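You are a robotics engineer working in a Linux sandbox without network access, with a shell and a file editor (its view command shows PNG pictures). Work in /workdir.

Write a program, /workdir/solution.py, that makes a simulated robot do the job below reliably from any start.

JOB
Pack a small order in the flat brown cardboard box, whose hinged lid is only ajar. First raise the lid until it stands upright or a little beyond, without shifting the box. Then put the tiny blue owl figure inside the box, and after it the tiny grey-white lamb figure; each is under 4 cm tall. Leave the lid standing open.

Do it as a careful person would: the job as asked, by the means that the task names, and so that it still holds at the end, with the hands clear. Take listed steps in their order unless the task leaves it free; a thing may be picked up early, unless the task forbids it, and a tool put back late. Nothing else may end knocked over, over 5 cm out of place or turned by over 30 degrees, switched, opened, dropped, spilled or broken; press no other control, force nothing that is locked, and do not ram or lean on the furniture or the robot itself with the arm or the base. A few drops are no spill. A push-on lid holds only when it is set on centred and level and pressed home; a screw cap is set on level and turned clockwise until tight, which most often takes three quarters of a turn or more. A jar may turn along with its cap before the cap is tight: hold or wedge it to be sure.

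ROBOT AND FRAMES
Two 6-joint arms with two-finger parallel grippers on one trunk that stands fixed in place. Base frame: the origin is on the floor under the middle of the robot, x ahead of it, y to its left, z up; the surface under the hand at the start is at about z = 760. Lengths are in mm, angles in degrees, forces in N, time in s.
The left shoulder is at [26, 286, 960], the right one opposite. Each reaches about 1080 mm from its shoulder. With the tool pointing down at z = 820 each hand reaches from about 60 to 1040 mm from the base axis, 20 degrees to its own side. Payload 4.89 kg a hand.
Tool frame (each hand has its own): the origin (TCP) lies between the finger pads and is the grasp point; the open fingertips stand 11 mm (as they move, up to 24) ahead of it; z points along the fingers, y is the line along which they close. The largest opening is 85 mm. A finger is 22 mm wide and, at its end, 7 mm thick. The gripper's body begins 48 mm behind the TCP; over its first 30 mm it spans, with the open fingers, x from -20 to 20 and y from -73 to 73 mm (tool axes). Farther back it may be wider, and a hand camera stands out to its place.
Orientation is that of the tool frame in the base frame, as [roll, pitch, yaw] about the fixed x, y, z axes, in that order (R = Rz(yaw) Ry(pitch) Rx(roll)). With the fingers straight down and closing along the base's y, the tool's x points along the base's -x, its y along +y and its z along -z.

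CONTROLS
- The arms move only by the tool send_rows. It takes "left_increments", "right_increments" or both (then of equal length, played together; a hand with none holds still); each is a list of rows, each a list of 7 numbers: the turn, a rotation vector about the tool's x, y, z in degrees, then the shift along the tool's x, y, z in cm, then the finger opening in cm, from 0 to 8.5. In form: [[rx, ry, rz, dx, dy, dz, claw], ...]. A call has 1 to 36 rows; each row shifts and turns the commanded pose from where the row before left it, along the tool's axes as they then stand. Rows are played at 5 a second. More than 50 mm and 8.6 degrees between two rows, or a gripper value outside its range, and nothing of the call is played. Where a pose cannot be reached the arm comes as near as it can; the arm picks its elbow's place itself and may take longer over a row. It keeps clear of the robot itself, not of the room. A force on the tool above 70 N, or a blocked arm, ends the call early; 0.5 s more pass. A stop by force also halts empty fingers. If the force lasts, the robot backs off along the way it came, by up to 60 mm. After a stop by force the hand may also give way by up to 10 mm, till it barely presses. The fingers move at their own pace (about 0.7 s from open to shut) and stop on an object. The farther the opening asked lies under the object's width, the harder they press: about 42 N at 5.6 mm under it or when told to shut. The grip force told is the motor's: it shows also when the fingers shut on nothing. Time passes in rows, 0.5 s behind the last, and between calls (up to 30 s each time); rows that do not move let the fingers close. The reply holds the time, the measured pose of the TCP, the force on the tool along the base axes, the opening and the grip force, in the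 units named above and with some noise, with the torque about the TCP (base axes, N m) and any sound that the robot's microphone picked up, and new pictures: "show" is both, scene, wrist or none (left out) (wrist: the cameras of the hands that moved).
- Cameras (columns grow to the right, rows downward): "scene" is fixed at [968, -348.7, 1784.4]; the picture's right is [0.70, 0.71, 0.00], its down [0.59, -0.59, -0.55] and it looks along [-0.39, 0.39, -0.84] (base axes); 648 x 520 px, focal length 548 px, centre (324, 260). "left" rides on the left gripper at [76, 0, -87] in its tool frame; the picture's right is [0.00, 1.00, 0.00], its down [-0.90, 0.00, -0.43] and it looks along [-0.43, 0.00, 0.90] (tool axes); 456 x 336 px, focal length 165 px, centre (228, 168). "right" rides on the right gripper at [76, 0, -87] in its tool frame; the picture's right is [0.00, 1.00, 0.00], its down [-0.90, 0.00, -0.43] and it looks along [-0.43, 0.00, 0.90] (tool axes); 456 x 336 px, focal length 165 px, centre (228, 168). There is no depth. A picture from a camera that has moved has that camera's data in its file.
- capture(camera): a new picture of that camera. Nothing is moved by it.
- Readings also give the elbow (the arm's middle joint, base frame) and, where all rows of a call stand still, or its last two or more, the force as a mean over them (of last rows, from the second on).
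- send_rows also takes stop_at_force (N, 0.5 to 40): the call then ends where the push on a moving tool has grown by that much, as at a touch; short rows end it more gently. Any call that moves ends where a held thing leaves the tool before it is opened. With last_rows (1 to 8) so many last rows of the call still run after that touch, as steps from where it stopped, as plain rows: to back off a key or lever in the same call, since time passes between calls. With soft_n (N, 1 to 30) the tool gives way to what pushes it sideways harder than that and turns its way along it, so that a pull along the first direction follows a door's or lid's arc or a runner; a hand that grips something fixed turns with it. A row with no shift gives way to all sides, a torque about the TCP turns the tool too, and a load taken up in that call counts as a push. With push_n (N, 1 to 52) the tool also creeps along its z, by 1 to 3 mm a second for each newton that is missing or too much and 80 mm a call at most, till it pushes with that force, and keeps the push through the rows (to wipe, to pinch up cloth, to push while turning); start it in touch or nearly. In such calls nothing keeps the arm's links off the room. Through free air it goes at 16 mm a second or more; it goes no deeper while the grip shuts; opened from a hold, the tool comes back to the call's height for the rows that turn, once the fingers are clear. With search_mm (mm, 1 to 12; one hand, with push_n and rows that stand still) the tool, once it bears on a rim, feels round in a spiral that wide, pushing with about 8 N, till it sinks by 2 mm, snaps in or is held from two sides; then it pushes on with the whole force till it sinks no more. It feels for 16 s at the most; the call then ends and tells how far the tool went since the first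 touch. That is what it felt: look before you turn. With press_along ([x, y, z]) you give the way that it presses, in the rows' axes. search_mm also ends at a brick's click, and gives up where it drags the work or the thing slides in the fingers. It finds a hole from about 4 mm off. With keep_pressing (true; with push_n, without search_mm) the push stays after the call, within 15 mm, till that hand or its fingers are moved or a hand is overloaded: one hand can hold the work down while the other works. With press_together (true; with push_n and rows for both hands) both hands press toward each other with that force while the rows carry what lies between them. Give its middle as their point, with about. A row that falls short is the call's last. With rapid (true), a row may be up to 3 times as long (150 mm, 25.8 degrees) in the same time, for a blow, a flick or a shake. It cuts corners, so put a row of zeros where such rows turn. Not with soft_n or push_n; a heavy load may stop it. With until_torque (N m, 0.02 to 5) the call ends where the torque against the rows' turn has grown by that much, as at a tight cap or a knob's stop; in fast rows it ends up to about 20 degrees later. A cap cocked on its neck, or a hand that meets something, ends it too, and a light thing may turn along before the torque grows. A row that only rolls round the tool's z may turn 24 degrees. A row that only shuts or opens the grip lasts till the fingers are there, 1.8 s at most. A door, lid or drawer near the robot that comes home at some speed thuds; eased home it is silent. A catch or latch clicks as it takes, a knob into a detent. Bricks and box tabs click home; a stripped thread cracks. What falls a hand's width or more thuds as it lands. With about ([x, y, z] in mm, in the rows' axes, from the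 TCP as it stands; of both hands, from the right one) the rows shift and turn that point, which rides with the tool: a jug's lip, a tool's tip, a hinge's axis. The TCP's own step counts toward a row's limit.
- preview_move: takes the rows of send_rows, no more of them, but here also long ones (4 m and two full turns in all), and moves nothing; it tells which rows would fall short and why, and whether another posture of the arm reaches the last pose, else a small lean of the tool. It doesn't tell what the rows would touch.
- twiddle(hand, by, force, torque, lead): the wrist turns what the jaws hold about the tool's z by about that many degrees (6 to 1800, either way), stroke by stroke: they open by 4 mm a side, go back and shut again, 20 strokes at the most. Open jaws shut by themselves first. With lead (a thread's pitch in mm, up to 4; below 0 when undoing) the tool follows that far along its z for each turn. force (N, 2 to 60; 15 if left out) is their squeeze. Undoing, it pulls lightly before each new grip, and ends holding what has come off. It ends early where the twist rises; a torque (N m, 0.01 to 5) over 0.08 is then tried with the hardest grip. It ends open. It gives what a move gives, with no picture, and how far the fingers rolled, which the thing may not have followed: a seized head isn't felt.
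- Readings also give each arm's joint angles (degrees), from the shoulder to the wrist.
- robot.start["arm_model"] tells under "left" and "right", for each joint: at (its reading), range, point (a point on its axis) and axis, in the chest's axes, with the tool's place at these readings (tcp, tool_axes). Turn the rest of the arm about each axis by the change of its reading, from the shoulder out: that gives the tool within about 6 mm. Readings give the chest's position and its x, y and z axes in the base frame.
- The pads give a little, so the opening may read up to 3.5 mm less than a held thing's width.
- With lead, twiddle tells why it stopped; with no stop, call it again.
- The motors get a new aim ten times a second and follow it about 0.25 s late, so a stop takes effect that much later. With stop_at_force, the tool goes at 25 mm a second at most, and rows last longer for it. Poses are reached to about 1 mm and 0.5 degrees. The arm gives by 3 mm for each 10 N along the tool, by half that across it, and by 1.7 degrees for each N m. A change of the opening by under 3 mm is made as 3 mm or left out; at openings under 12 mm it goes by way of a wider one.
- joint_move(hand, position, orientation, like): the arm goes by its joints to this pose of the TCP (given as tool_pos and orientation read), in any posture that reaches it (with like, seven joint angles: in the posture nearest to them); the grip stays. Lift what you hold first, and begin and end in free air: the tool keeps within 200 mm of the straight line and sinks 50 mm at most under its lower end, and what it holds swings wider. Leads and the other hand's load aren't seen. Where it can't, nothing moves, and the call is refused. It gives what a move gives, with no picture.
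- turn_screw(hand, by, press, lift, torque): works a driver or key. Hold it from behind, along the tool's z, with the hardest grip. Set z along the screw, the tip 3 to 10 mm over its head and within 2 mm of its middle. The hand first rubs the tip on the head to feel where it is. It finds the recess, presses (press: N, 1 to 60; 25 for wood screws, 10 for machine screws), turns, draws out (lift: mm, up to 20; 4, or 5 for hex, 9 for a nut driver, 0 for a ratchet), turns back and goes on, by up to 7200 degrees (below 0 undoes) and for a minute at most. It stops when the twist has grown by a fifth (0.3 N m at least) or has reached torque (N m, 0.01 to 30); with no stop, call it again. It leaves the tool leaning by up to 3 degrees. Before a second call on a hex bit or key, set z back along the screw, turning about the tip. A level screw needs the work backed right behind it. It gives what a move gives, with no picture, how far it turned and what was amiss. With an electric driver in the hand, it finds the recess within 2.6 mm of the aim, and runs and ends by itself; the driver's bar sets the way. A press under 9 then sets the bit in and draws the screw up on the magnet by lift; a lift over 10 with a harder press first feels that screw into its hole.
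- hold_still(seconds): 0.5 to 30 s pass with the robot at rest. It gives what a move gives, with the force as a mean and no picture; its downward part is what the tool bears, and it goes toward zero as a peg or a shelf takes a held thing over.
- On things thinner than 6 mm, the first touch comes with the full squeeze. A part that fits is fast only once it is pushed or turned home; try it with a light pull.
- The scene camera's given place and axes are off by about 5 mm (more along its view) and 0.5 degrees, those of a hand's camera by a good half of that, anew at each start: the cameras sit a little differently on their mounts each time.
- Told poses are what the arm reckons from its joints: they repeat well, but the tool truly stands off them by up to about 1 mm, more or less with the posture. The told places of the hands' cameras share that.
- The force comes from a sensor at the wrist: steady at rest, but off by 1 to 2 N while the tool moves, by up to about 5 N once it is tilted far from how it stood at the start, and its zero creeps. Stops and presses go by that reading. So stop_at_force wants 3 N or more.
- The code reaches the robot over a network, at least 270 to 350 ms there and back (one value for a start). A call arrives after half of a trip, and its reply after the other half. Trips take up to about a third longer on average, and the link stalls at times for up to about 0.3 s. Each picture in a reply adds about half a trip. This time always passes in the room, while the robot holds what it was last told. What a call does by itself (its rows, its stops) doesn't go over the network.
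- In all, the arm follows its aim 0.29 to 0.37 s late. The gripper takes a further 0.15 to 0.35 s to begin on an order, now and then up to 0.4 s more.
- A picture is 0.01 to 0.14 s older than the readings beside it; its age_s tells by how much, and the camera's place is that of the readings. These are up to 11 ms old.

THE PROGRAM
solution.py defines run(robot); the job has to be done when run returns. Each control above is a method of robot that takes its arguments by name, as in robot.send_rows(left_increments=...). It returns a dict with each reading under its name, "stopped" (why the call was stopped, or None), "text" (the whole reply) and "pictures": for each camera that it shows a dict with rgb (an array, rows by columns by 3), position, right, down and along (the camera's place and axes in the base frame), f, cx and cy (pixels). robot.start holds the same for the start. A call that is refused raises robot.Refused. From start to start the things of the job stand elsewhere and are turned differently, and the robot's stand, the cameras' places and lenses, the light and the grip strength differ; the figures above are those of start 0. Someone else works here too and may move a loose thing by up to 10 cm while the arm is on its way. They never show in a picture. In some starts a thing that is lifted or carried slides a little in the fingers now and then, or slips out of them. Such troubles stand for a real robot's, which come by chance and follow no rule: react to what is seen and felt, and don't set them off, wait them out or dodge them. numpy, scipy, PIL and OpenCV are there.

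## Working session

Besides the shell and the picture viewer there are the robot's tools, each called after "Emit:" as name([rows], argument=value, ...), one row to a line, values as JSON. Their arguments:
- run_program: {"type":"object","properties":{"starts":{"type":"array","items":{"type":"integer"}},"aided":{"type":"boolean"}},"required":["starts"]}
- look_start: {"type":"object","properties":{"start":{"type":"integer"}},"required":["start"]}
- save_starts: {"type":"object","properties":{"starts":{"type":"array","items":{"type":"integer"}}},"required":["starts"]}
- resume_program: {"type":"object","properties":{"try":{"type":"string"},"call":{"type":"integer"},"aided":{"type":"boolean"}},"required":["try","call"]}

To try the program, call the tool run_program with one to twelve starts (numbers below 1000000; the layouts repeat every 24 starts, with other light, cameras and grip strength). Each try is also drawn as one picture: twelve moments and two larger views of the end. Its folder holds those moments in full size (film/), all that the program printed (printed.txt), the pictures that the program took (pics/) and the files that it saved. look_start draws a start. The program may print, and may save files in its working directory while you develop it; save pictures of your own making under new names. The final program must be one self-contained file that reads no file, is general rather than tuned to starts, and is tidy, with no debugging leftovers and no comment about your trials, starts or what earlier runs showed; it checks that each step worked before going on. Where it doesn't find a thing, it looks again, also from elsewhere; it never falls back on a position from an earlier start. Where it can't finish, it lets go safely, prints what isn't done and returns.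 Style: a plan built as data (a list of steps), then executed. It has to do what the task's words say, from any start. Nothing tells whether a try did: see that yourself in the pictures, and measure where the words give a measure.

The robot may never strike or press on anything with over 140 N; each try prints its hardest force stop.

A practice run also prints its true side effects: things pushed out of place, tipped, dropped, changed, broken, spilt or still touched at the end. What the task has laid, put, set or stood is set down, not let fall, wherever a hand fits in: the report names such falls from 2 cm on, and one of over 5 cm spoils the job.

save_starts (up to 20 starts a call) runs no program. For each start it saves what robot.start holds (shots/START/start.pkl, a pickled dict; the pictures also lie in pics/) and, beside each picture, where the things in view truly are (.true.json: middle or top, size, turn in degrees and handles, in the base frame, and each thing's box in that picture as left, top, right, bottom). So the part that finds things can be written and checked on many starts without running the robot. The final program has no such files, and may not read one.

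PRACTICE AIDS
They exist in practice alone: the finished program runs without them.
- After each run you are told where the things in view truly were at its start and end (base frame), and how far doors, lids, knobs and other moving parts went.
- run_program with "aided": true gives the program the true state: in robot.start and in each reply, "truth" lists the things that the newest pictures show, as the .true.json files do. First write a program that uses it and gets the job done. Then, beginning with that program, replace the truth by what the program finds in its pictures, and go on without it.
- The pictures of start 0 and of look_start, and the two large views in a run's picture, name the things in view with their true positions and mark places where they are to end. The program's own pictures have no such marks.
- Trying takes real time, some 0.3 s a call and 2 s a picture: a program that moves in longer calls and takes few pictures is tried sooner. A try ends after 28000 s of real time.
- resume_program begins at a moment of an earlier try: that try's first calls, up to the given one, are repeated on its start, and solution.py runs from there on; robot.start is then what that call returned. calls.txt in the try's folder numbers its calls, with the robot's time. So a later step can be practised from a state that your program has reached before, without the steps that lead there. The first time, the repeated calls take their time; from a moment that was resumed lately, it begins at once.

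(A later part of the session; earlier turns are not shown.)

View /workdir/dev/sheet2.png

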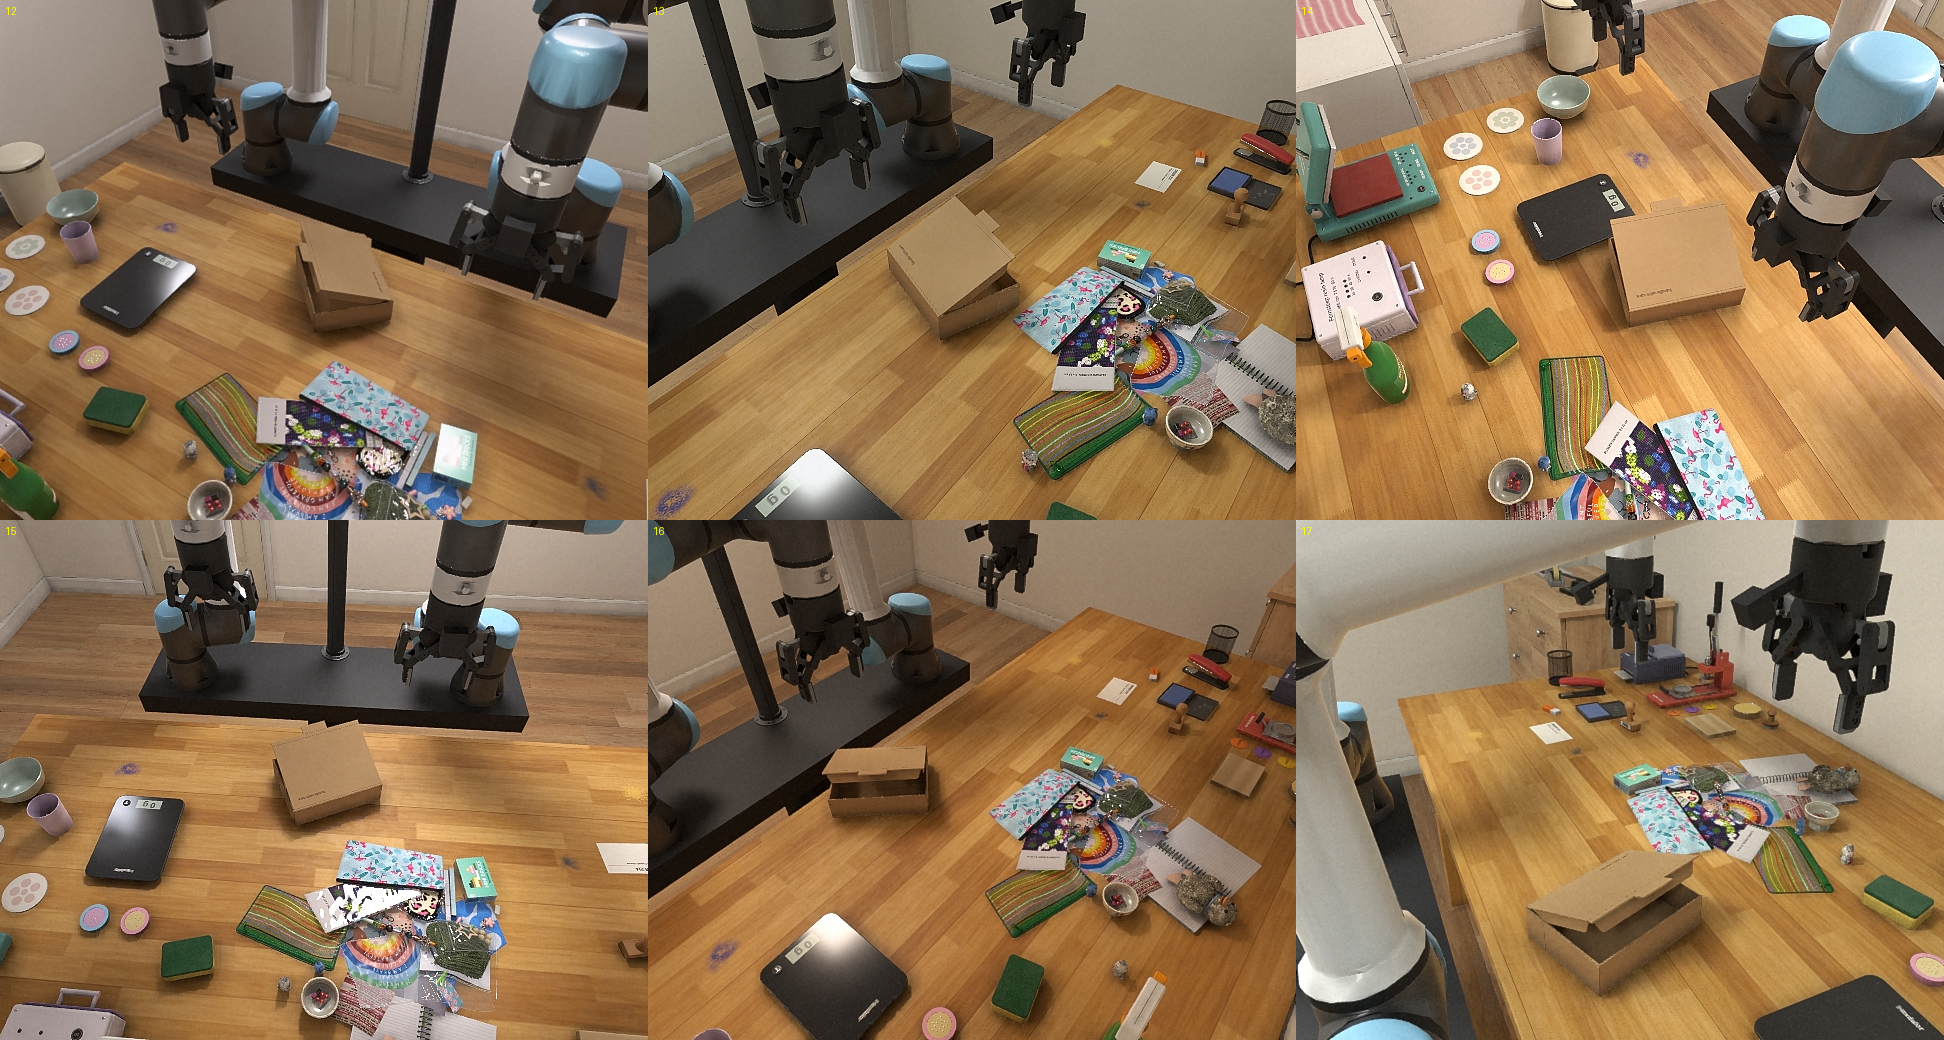

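View /workdir/dev/sheet3.png

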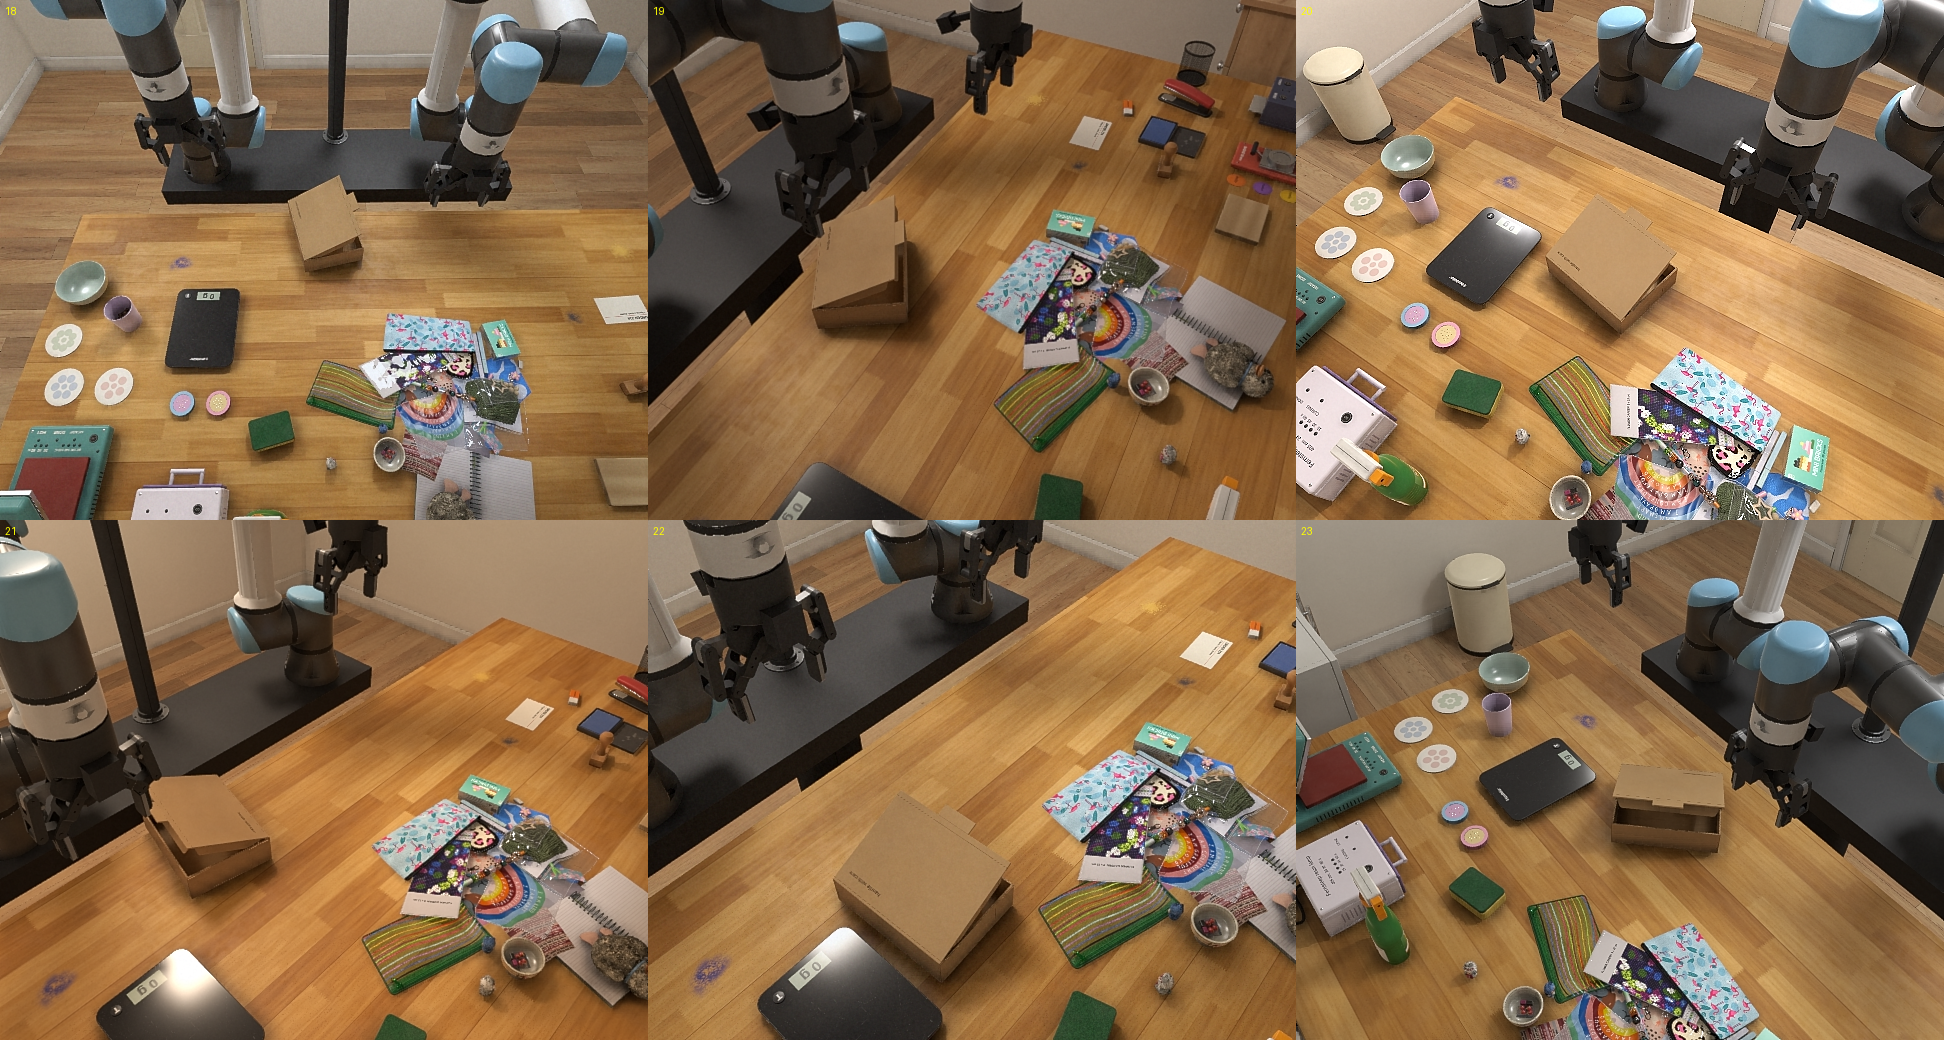

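```bash
cd /workdir; cat > dev/util.py <<'E'
import json,pickle,numpy as np
from PIL import Image, ImageDraw
def load(s):
    d=pickle.load(open(f'/workdir/shots/{s}/start.pkl','rb'))
    T={}
    for c in ['left','right','scene']:
        for t in json.load(open(f'/workdir/shots/{s}/pics/000_{c}.true.json'))['things']: T[t['name']]=t
    return d,T
def proj(p,X):
    X=np.asarray(X,float)-p['position']
    z=X@p['along']
    return np.stack([p['cx']+p['f']*(X@p['right'])/z,p['cy']+p['f']*(X@p['down'])/z],-1)
def crop(p,X,r,size):
    u,v=proj(p,X)
    im=Image.fromarray(p['rgb']).crop((int(u-r),int(v-r),int(u+r),int(v+r)))
    return im.resize((size,size),Image.BICUBIC)
E
python3 -c "
import sys; sys.path.insert(0,'dev')
from util import *
W=Image.new('RGB',(1500,1000))
for i,s in enumerate([8,10,11,17,23,14]):
    d,T=load(s)
    c=np.array(T['mailer lid']['centre']);c[2]=830
    W.paste(crop(d['pictures']['scene'],c,100,500),((i%3)*500,(i//3)*500))
W.save('dev/boxes.png')
W=Image.new('RGB',(1500,1000))
for i,s in enumerate([8,13,14,22,23,3]):
    d,T=load(s)
    c=(np.array(T['owl figure']['centre'])*2+T['lamb figure']['centre'])/3
    W.paste(crop(d['pictures']['scene'],c,70,500),((i%3)*500,(i//3)*500))
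W.save('dev/figs.png')
"; cat shots/9/pics/000_scene.true.json
```

```text
{"time_s": 0.0, "things": [{"name": "mailer lid", "centre": [389.0, -163.0, 857.0], "handles": [[466.0, -138.0, 895.0]], "moves": "turns", "axis": [0.31, -0.95, 0.0], "pivot": [306.0, -190.0, 821.0], "now": 23.6, "shut_open": [0.0, 115.0], "box": [296, 222, 383, 259]}, {"name": "owl figure", "centre": [919.0, -18.0, 777.0], "size": [19.0, 17.0, 34.0], "yaw": -148.0, "tilt": 0, "foot_top_z": [760.0, 794.0], "box": [312, 458, 321, 471]}, {"name": "mailer box", "top": [387.0, -164.0, 762.0], "size": [208.0, 158.0], "yaw": 108.0}, {"name": "lamb figure", "centre": [925.0, -176.0, 779.0], "size": [22.0, 19.0, 38.0], "yaw": 127.0, "tilt": 0, "foot_top_z": [760.0, 798.0], "box": [239, 431, 252, 446]}, {"name": "postal scale tare button", "centre": [574.0, -515.0, 779.0], "handles": [[574.0, -515.0, 781.0]], "moves": "slides", "axis": [0.0, 0.0, -1.0], "now": -0.0, "shut_open": [0.0, 2.0]}, {"name": "bead cup", "centre": [640.0, -660.0, 803.0], "size": [68.0, 66.0, 85.0], "yaw": -90.0, "tilt": 0, "foot_top_z": [760.0, 845.0], "box": [117, 246, 152, 283]}, {"name": "postal scale", "centre": [660.0, -460.0, 769.0], "size": [170.0, 220.0, 18.0], "yaw": -90.0, "tilt": 0, "foot_top_z": [760.0, 778.0], "box": [148, 262, 244, 343]}]}
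```

View /workdir/dev/boxes.png

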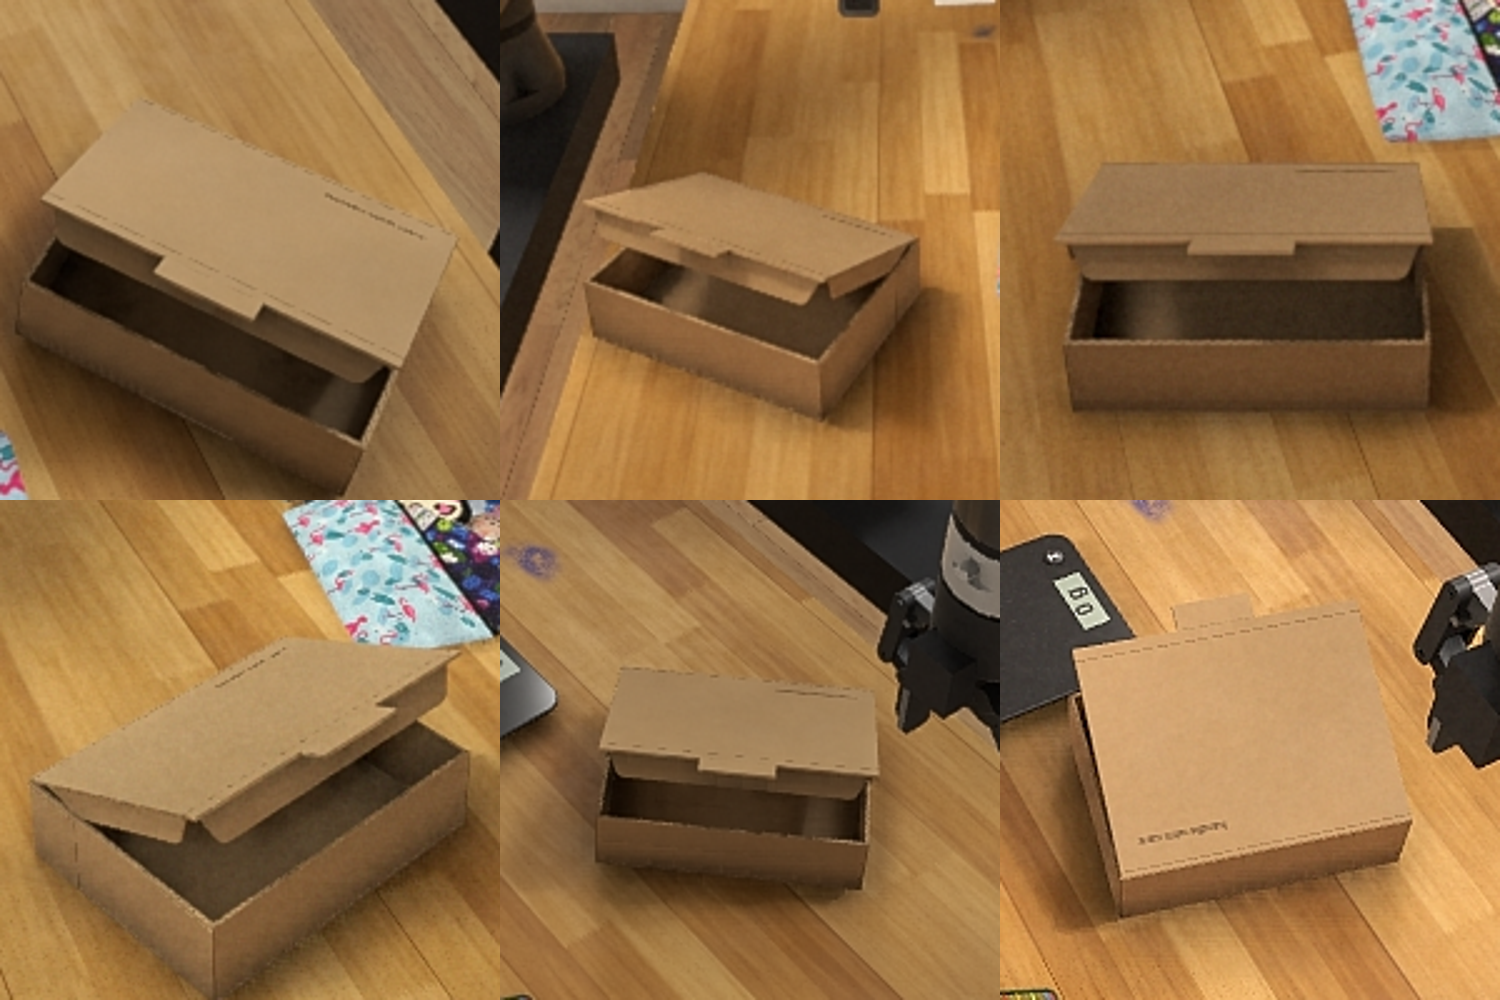

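View /workdir/dev/figs.png

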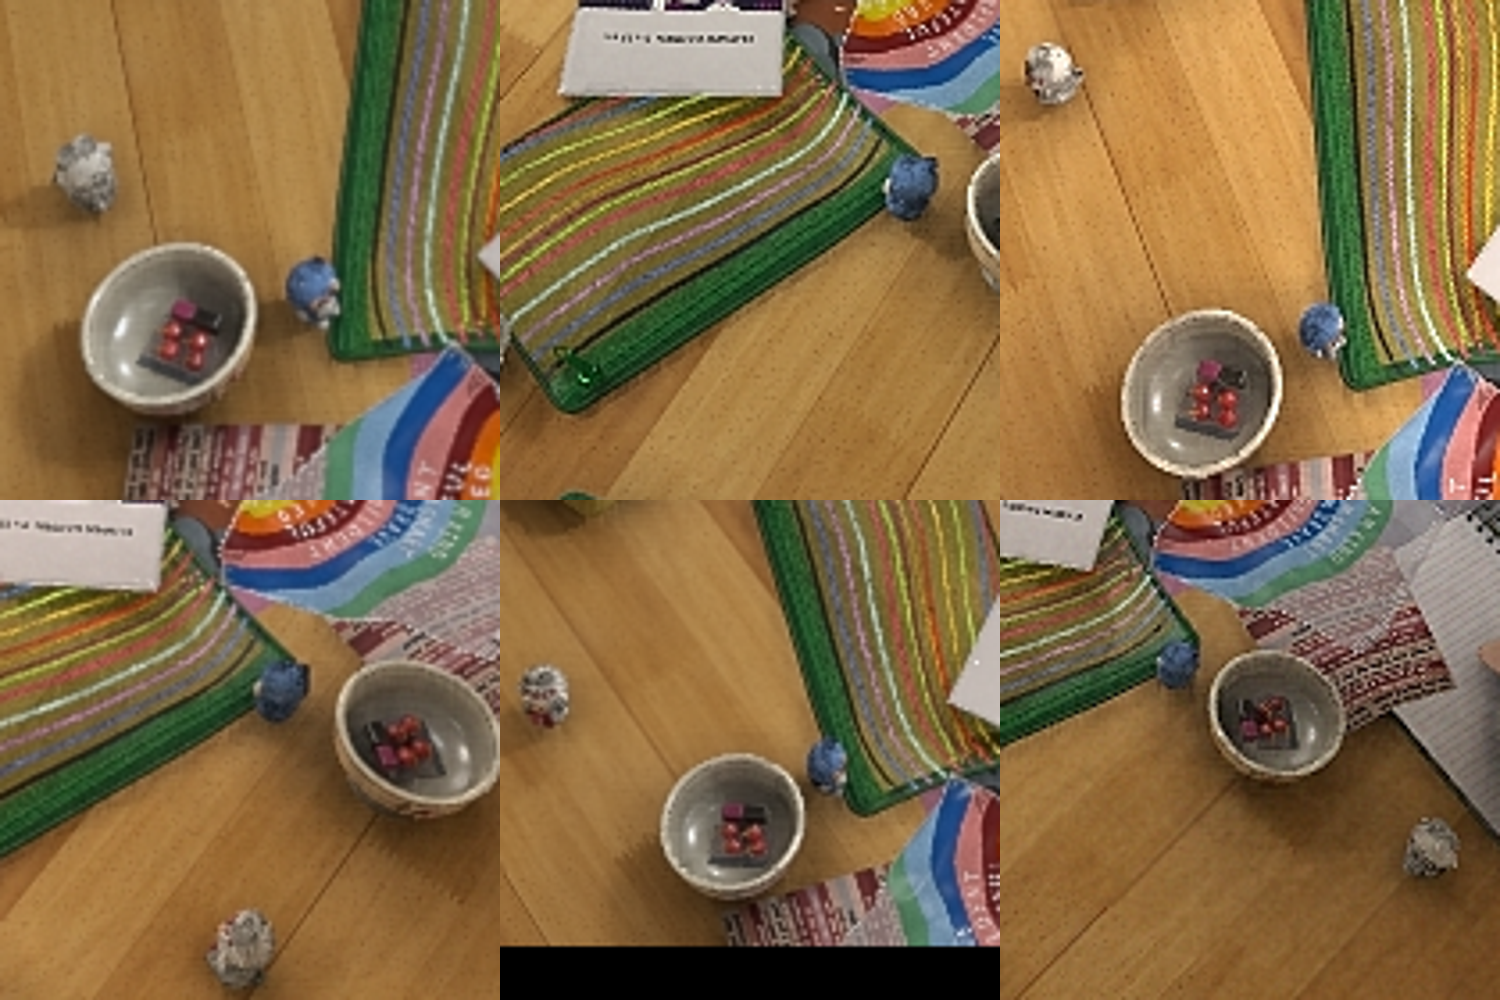

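```bash
cd /workdir; cat > dev/base.py <<'E'
import numpy as np, pickle
from scipy.spatial.transform import Rotation as Rot
UP=np.array([0,0,1.0])
def unit(v): return v/np.linalg.norm(v,axis=-1,keepdims=True)
def heading(a): return np.array([np.cos(np.radians(a)),np.sin(np.radians(a)),0.0])
def tool_frame(az,tilt,roll):
    """fingers point tilt degrees from straight down toward azimuth az; roll 0: camera on the upper side"""
    h=heading(az);t=np.radians(tilt)
    z=h*np.sin(t)-UP*np.cos(t); x=h*np.cos(t)+UP*np.sin(t)
    R=np.stack([x,np.cross(z,x),z],1)
    return R@Rot.from_euler('z',roll,degrees=True).as_matrix()
def ik(hand,p,R,flip=1):
    s=1 if hand=='left' else -1
    base=np.array([60,420*s,960.0])
    z=R[:,2]; C=p-242*z-base
    r=np.hypot(C[0],C[1])
    if r<140: return None
    a=np.arctan2(C[1],C[0])+s*np.arcsin(134/r)
    h=np.array([np.cos(a),np.sin(a),0]); n=-s*np.cross(UP,h)
    q6=np.degrees(np.arccos(np.clip(z@n,-1,1)))*flip
    w=unit(np.cross(n,z))*s*flip
    P=C-100*w
    u,v=P@h,P[2]
    c=(u*u+v*v-425**2-392**2)/(2*425*392)
    if abs(c)>1: return None
    q4=np.arccos(c)
    q2=np.arctan2(u,v)-np.arctan2(392*np.sin(q4),425+392*np.cos(q4))
    phi=np.degrees(np.arctan2(w@h,w[2]))
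    q5=(np.degrees(q2+q4)+90-phi+76)%360-76
    q7=np.degrees(np.arctan2(-s*(R[:,1]@w),-(R[:,0]@w)))
    return np.array([-s*np.degrees(a),np.degrees(q2),0,np.degrees(q4),q5,q6,q7])
class Bot:
    def __init__(s,robot):
        s.r=robot; s.last=robot.start; s.log=[]; s.w={'left':85,'right':85}
    def pose(s,hand):
        return np.array(s.last[hand+'_tool_pos'],float),Rot.from_euler('xyz',s.last[hand+'_orientation'],degrees=True).as_matrix()
    def rows(s,hand,path,width,step=45,turn=8):
        p,R=s.pose(hand); rows=[]
        for P,Q in path:
            rv=Rot.from_matrix(R.T@Q).as_rotvec()
            n=max(1,int(np.ceil(max(np.linalg.norm(P-p)/step,np.degrees(np.linalg.norm(rv))/turn))))
            d=(P-p)/n; dR=Rot.from_rotvec(rv/n).as_matrix()
            for i in range(n):
                rows.append([*np.degrees(rv/n),*(R.T@d/10),width/10]); R=R@dR
            p=P
        return [[float(x) for x in r] for r in rows]
    def go(s,hand,path,width=None,step=45,turn=8,**kw):
        if width is not None: s.w[hand]=width
        rows=s.rows(hand,path,s.w[hand],step,turn)
        for i in range(0,len(rows),36):
            k=dict(kw)
            if i+36<len(rows): k.pop('show',None)
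            s.last=s.r.send_rows(**{hand+'_increments':rows[i:i+36]},**k)
            if s.last['stopped']: print('STOP',s.last['stopped']); break
        p,R=s.pose(hand)
        print(hand,'at',p,'err',np.round(p-path[-1][0],1),round(np.degrees(Rot.from_matrix(R.T@path[-1][1]).magnitude()),2),'F',s.last[hand+'_contact_force'],'w',s.last[hand+'_width'],'q',s.last[hand+'_joint angles'])
        if s.last.get('pictures'): s.log.append(s.last)
        return s.last
    def jm(s,hand,p,R,like=None):
        kw={} if like is None else {'like':[float(x) for x in like]}
        s.last=s.r.joint_move(hand=hand,position=[float(x) for x in p],orientation=[float(x) for x in Rot.from_matrix(R).as_euler('xyz',degrees=True)],**kw)
        print('jm',hand,s.last[hand+'_tool_pos'],s.last[hand+'_joint angles'],'want',None if like is None else np.round(like,1),s.last['stopped'])
    def cap(s,cam):
        r=s.r.capture(camera=cam); s.log.append(r); return r
    def save(s,name='log.pkl'):
        pickle.dump([s.r.start]+s.log,open(name,'wb'))
def truth(r,name):
    t=r['truth']; t=t['things'] if isinstance(t,dict) else t
    for x in t:
        if x['name']==name: return x
E
python3 -c "
import sys; sys.path.insert(0,'dev')
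from util import *
from base import *
for s in [0,1,9,17]:
    d,T=load(s)
    for h in ['left','right']:
        R=Rot.from_euler('xyz',d[h+'_orientation'],degrees=True).as_matrix()
        print(np.round(ik(h,np.array(d[h+'_tool_pos']),R),1),d[h+'_joint angles'])
"

```

```text
[14.3 -7.7  0.  82.8 75.1 90.1 14.1] [14.3, -7.8, 0.0, 82.9, 75.1, 90.1, 14.1]
[ 9.6 -0.2  0.  87.2 87.  90.   9.6] [9.6, -0.1, 0.0, 87.2, 87.0, 90.0, 9.6]
[19.3 -2.8  0.  80.7 78.  90.  19.3] [19.3, -2.8, 0.0, 80.8, 78.0, 90.0, 19.3]
[ -1.2 -10.5   0.  100.3  89.9  90.   -1.1] [-1.2, -10.5, 0.0, 100.3, 89.8, 90.0, -1.1]
[22.3  0.4  0.  79.  79.4 90.  22.3] [22.3, 0.4, 0.0, 79.1, 79.5, 90.0, 22.3]
[-24.8  -0.4   0.   88.5  88.   89.9 -24.8] [-24.8, -0.3, 0.0, 88.4, 88.0, 89.9, -24.8]
[15.7  6.2  0.  82.5 88.7 89.9 15.8] [15.6, 6.2, 0.0, 82.5, 88.7, 89.9, 15.7]
[-7.1 -5.8  0.  82.4 76.5 90.  -7.1] [-7.1, -5.8, 0.0, 82.3, 76.5, 90.0, -7.1]
```

```bash
cd /workdir; cat > dev/exp1.py <<'E'
def run(robot):
    b=Bot(robot)
    print(robot.start['truth'])
    lid=truth(robot.start,'mailer lid'); piv=np.array(lid['pivot']); f=np.array(lid['handles'][0])-piv; f[2]=0; f=unit(f)
    az=np.degrees(np.arctan2(-f[1],-f[0]))
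    hand='right'
    c=piv+85*f
    b.go(hand,[(np.array([c[0]+60,c[1],1060.]),tool_frame(180,0,0))],0,show='both')
    def pose(th,tilt,r=194):
        R=tool_frame(az,tilt,0); e=f*np.cos(np.radians(th))+UP*np.sin(np.radians(th))
        return piv+r*e-R@np.array([11,0,12.]),R
    p,R=pose(17,50,235)
    b.go(hand,[(p+UP*80,R),(p,R)],0,show='both')
    b.go(hand,[pose(17,50)],0,step=15,show='both')
    def st():
        for n in ['mailer lid','mailer box']: print('   ',truth(b.last,n))
    st()
    for a0,a1 in [(17,45),(45,75),(75,100)]:
        b.go(hand,[pose(t,np.interp(t,[17,100],[50,0])) for t in np.linspace(a0,a1,8)[1:]],0,show='both')
        st()
    p,R=b.pose(hand)
    b.go(hand,[(p+f*30,R),(p+f*60+UP*80,R)],0,step=20,show='both'); st()
    robot.hold_still(seconds=10)
    b.last=b.cap('scene'); st()
    owl=np.array(truth(robot.start,'owl figure')['centre']); lamb=np.array(truth(robot.start,'lamb figure')['centre'])
    b.go(hand,[(np.array([600,-350,1150.]),tool_frame(180,0,0))],85)
    hand='left'
    for X in (owl,):
        R=tool_frame(-15,35,0)
        for d in (250,150,70):
            p=X-R[:,2]*d
            q=ik(hand,p,R); print(q)
            if d==250: b.jm(hand,p,R,q)
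            b.go(hand,[(p,R)],45,show='both')
    b.save()
E
cat dev/base.py dev/exp1.py > solution.py
```

```text
(no output)
```

Emit:
run_program(starts=[7], aided=true)

```text
start 7: the program crashed; ended at 30 s after 9 calls; force stops 0; side effects: none; picture: runs/003_start7/film.png
truly, at the start (base frame, mm): mailer lid middle [320.0, -65.0, 857.0], turned to 23.6 degrees (shut 0.0, open 115.0); owl figure middle [869.0, 32.0, 777.0], turned -148.0 degrees; lamb figure middle [1010.0, -89.0, 779.0], turned -141.0 degrees; postal scale middle [610.0, -410.0, 769.0], turned -90.0 degrees; postal scale tare button middle [524.0, -465.0, 779.0], slid to -0.0 (shut 0.0, open 2.0)
truly, at the end (base frame, mm): mailer lid middle [216.0, -73.0, 914.0], turned to 101.6 degrees (shut 0.0, open 115.0); owl figure middle [869.0, 32.0, 777.0], turned -148.0 degrees; mailer box top [318.0, -65.0, 762.0], turned 95.0 degrees; lamb figure middle [1010.0, -89.0, 779.0], turned -141.0 degrees; mailer box middle [318.0, -65.0, 790.0], turned 95.0 degrees
truly, parts that move: mailer lid turns from 0 (shut) to 115 (open) degrees: 23.6 at the start, 23.6 to 101.6 on the way, 101.6 at the end; postal scale tare button slides from 0 (shut) to 2 (open) mm: -0 at the start, -0 to -0 on the way, -0 at the end; flamingo pencil pouch flap turns from 0 (shut) to 40 (open) degrees: -0 at the start, -0 to -0 on the way, -0 at the end; mesh zip pouch flap turns from 0 (shut) to 40 (open) degrees: -0 at the start, -0 to -0 on the way, -0 at the end
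], 'size': [208.0, 158.0], 'yaw': 95.0}
right at [ 297.2  -67.1 1017. ] err [ 0.5 -0.4 -0.1] 0.43 F [0.3, 0.1, 0.5] w 0.0 q [33.3, -3.4, 0.0, 109.7, 92.8, 82.7, 28.0]
    {'name': 'mailer lid', 'centre': [258.0, -70.0, 912.0], 'handles': [[279.0, -68.0, 1000.0]], 'moves': 'turns', 'axis': [0.08, -1.0, 0.0], 'pivot': [233.0, -72.0, 821.0], 'now': 75.6, 'shut_open': [0.0, 115.0]}
    {'name': 'mailer box', 'top': [318.0, -65.0, 762.0], 'size': [208.0, 158.0], 'yaw': 95.0}
right at [ 210.1  -73.3 1024. ] err [-0.3  0.6 -0.1] 0.39 F [0.4, -0.5, 0.6] w 0.0 q [46.0, -17.3, 0.0, 122.1, 104.9, 90.3, 41.0]
    {'name': 'mailer lid', 'centre': [216.0, -73.0, 914.0], 'handles': [[197.0, -75.0, 1002.0]], 'moves': 'turns', 'axis': [0.08, -1.0, 0.0], 'pivot': [233.0, -72.0, 821.0], 'now': 101.5, 'shut_open': [0.0, 115.0]}
    {'name': 'mailer box', 'top': [318.0, -65.0, 762.0], 'size': [208.0, 158.0], 'yaw': 95.0}
right at [ 270.   -69.3 1103.6] err [ 0.1 -1.  -0.4] 0.2 F [0.1, -0.2, 0.5] w 0.0 q [40.1, -14.3, 0.0, 108.1, 93.9, 90.2, 35.1]
    {'name': 'mailer lid', 'centre': [216.0, -73.0, 914.0], 'handles': [[196.0, -75.0, 1002.0]], 'moves': 'turns', 'axis': [0.08, -1.0, 0.0], 'pivot': [233.0, -72.0, 821.0], 'now': 101.6, 'shut_open': [0.0, 115.0]}
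    {'name': 'mailer box', 'top': [318.0, -65.0, 762.0], 'size': [208.0, 158.0], 'yaw': 95.0}
    {'name': 'mailer lid', 'centre': [216.0, -73.0, 914.0], 'handles': [[196.0, -75.0, 1002.0]], 'moves': 'turns', 'axis': [0.08, -1.0, 0.0], 'pivot': [233.0, -72.0, 821.0], 'now': 101.6, 'shut_open': [0.0, 115.0]}
    {'name': 'mailer box', 'top': [318.0, -65.0, 762.0], 'size': [208.0, 158.0], 'yaw': 95.0}
Traceback (most recent call last):
  File "solution.py", line 96, in run
    b.go(hand,[(np.array([600,-350,1150.]),tool_frame(180,0,0))],85)
    ~~~~^^^^^^^^^^^^^^^^^^^^^^^^^^^^^^^^^^^^^^^^^^^^^^^^^^^^^^^^^^^^
  File "solution.py", line 49, in go
    rows=s.rows(hand,path,s.w[hand],step,turn)
  File "solution.py", line 38, in rows
    p,R=s.pose(hand); rows=[]
        ~~~~~~^^^^^^
  File "solution.py", line 36, in pose
    return np.array(s.last[hand+'_tool_pos'],float),Rot.from_euler('xyz',s.last[hand+'_orientation'],degrees=True).as_matrix()
                    ~~~~~~^^^^^^^^^^^^^^^^^^
KeyError: 'right_tool_pos'
```

View /workdir/runs/003_start7/film.png

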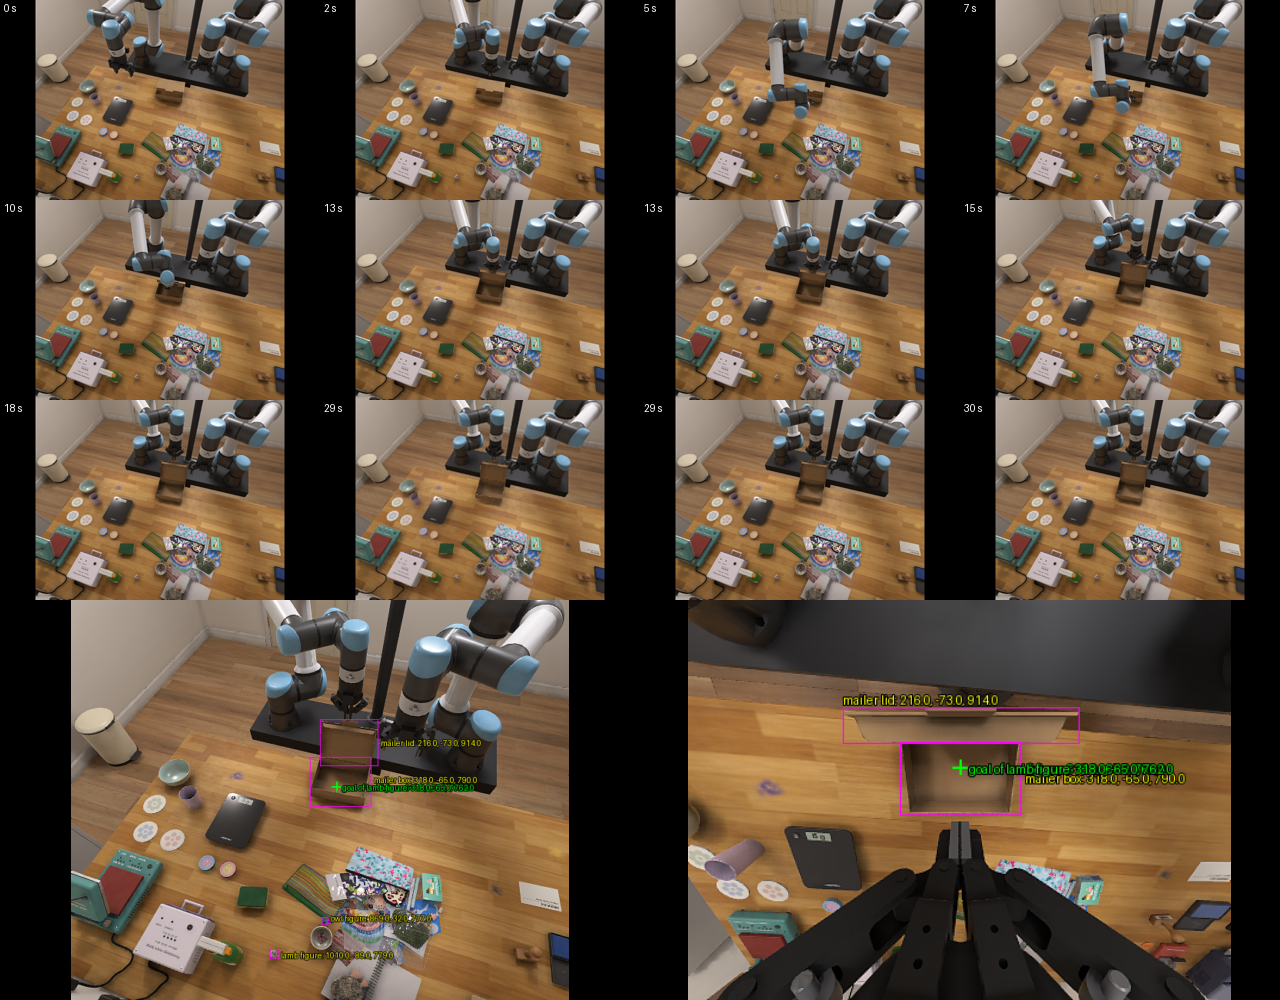

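```bash
cd /workdir; ls -R runs/003_start7 | head -70; cat runs/003_start7/calls.txt | cut -c1-200; grep -v "^\[" runs/003_start7/printed.txt | cut -c1-260 | head -20
```

```text
runs/003_start7:
calls.txt
film
film.png
pics
printed.txt
solution.py

runs/003_start7/film:
00_0s.png
01_2s.png
02_5s.png
03_7s.png
04_10s.png
05_13s.png
06_13s.png
07_15s.png
08_18s.png
09_29s.png
10_29s.png
11_30s.png

runs/003_start7/pics:
000_left.json
000_left.png
000_right.json
000_right.png
000_scene.json
000_scene.png
001_right.json
001_right.png
001_scene.json
001_scene.png
002_right.json
002_right.png
002_scene.json
002_scene.png
003_right.json
003_right.png
003_scene.json
003_scene.png
004_right.json
004_right.png
004_scene.json
004_scene.png
005_right.json
005_right.png
005_scene.json
005_scene.png
006_right.json
006_right.png
006_scene.json
006_scene.png
007_right.json
007_right.png
007_scene.json
007_scene.png
010_scene.json
010_scene.png
1 2.3 s send_rows
2 5.4 s send_rows
3 7.2 s send_rows
4 9.9 s send_rows
5 12.5 s send_rows
6 15.1 s send_rows
7 17.9 s send_rows
8 29.1 s hold_still
9 29.4 s capture
right at [ 377.   -64.4 1059.7] err [-0.7  0.5 -0.3] 0.3 F [1.1, -1.6, 1.0] w 0.0 q [32.1, -3.4, 0.0, 105.5, 102.0, 90.3, 32.1]
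right at [473.1 -51.6 889.7] err [-0.1  0.4  0.7] 0.53 F [-0.3, 2.6, -1.0] w 0.0 q [21.7, 40.3, 0.0, 74.3, 65.9, 76.9, 10.6]
right at [434.6 -55.6 877.2] err [ 0.5 -0.4  0.2] 0.33 F [0.7, 1.9, -0.3] w 0.0 q [22.8, 36.8, 0.0, 82.6, 71.1, 76.4, 11.8]
    {'name': 'mailer lid', 'centre': [320.0, -65.0, 857.0], 'handles': [[401.0, -58.0, 895.0]], 'moves': 'turns', 'axis': [0.08, -1.0, 0.0], 'pivot': [233.0, -72.0, 821.0], 'now': 23.6, 'shut_open': [0.0, 115.0]}
    {'name': 'mailer box', 'centre': [318.0, -65.0, 790.0], 'size': [220.0, 170.0, 60.0], 'yaw': 95.0, 'tilt': 0, 'foot_top_z': [760.0, 820.0]}
right at [385.3 -58.3 961.9] err [-0.1  1.  -0.3] 0.38 F [-0.1, 1.0, -0.2] w 0.0 q [26.0, 17.5, 0.0, 94.8, 80.7, 78.6, 18.2]
    {'name': 'mailer lid', 'centre': [300.0, -66.0, 887.0], 'handles': [[362.0, -62.0, 952.0]], 'moves': 'turns', 'axis': [0.08, -1.0, 0.0], 'pivot': [233.0, -72.0, 821.0], 'now': 45.4, 'shut_open': [0.0, 115.0]}
    {'name': 'mailer box', 'top': [318.0, -65.0, 762.0], 'size': [208.0, 158.0], 'yaw': 95.0}
right at [ 297.2  -67.1 1017. ] err [ 0.5 -0.4 -0.1] 0.43 F [0.3, 0.1, 0.5] w 0.0 q [33.3, -3.4, 0.0, 109.7, 92.8, 82.7, 28.0]
    {'name': 'mailer lid', 'centre': [258.0, -70.0, 912.0], 'handles': [[279.0, -68.0, 1000.0]], 'moves': 'turns', 'axis': [0.08, -1.0, 0.0], 'pivot': [233.0, -72.0, 821.0], 'now': 75.6, 'shut_open': [0.0, 115.0]}
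    {'name': 'mailer box', 'top': [318.0, -65.0, 762.0], 'size': [208.0, 158.0], 'yaw': 95.0}
right at [ 210.1  -73.3 1024. ] err [-0.3  0.6 -0.1] 0.39 F [0.4, -0.5, 0.6] w 0.0 q [46.0, -17.3, 0.0, 122.1, 104.9, 90.3, 41.0]
    {'name': 'mailer lid', 'centre': [216.0, -73.0, 914.0], 'handles': [[197.0, -75.0, 1002.0]], 'moves': 'turns', 'axis': [0.08, -1.0, 0.0], 'pivot': [233.0, -72.0, 821.0], 'now': 101.5, 'shut_open': [0.0, 115.0]}
    {'name': 'mailer box', 'top': [318.0, -65.0, 762.0], 'size': [208.0, 158.0], 'yaw': 95.0}
right at [ 270.   -69.3 1103.6] err [ 0.1 -1.  -0.4] 0.2 F [0.1, -0.2, 0.5] w 0.0 q [40.1, -14.3, 0.0, 108.1, 93.9, 90.2, 35.1]
    {'name': 'mailer lid', 'centre': [216.0, -73.0, 914.0], 'handles': [[196.0, -75.0, 1002.0]], 'moves': 'turns', 'axis': [0.08, -1.0, 0.0], 'pivot': [233.0, -72.0, 821.0], 'now': 101.6, 'shut_open': [0.0, 115.0]}
    {'name': 'mailer box', 'top': [318.0, -65.0, 762.0], 'size': [208.0, 158.0], 'yaw': 95.0}
    {'name': 'mailer lid', 'centre': [216.0, -73.0, 914.0], 'handles': [[196.0, -75.0, 1002.0]], 'moves': 'turns', 'axis': [0.08, -1.0, 0.0], 'pivot': [233.0, -72.0, 821.0], 'now': 101.6, 'shut_open': [0.0, 115.0]}
    {'name': 'mailer box', 'top': [318.0, -65.0, 762.0], 'size': [208.0, 158.0], 'yaw': 95.0}
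Traceback (most recent call last):
```

```bash
cd /workdir; cat > dev/ov.py <<'E'
import sys; sys.path.insert(0,'/workdir/dev')
from util import *
from base import *
import cv2
def hand_balls(w):
    B=[]
    for s in (-1,1):
        B+=[(x,s*(w/2+3.5),z-(w/85)**3*13,6.5) for x in(-5,5) for z in (18,6,-6)]
        B+=[(0,s*(w/2+14),-22-(w/85)**3*13,16),(0,s*(w/4+36),-48,20),(0,s*46,-74,24)]
    B+=[(0,0,-68,28),(0,0,-100,42),(0,0,-135,42),(0,0,-170,45),(0,0,-205,45),(0,0,-245,52),(81,0,-98,28),(55,0,-120,20),(-48,0,-125,25)]
    return np.array(B,float)
W=Image.new('RGB',(1800,1200))
for i,(s,h) in enumerate([(17,'right'),(10,'right'),(12,'left'),(13,'right'),(20,'left'),(5,'right')]):
    d,T=load(s); p=d['pictures']['scene']
    P=np.array(d[h+'_tool_pos']);R=Rot.from_euler('xyz',d[h+'_orientation'],degrees=True).as_matrix()
    k=3
    im=cv2.resize((255*(p['rgb']/255)**0.6).astype(np.uint8),None,fx=k,fy=k,interpolation=cv2.INTER_CUBIC)
    for b in hand_balls(85):
        X=P+R@b[:3]; u=proj(p,X)*k; r=b[3]*p['f']/((X-p['position'])@p['along'])*k
        cv2.circle(im,(int(u[0]),int(u[1])),int(r),(0,255,0),1)
    u=proj(p,P+R@[0,0,-90])*k
    W.paste(Image.fromarray(im).crop((int(u[0]-300),int(u[1]-300),int(u[0]+300),int(u[1]+300))),((i%3)*600,(i//3)*600))
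W.save('/workdir/dev/grip.png')
# stand: triangulate by hand
def ray(p,u,v): return unit(p['along']+p['right']*(u-p['cx'])/p['f']+p['down']*(v-p['cy'])/p['f'])
def tri(obs):
    A=np.zeros((3,3));b=np.zeros(3)
    for s,u,v in obs:
        p=load(s)[0]['pictures']['scene'];r=ray(p,u,v);M=np.eye(3)-np.outer(r,r);A+=M;b+=M@p['position']
    return np.linalg.solve(A,b).round()
print('pole foot',tri([(15,335,132),(3,121,145),(10,18,368),(21,150,193)]))
print('plate front-left top',tri([(15,527,194),(21,371,146),(0,349,89)]))
print('plate front-right top',tri([(15,139,177),(6,192,181)]))
print('pole high',tri([(15,338,0),(21,108,0)]))
E
python3 dev/ov.py
```

```text
pole foot [-91.   6. 800.]
plate front-left top [151. 557. 788.]
plate front-right top [-120. -726.  528.]
pole high [ -73.    5. 1224.]
```

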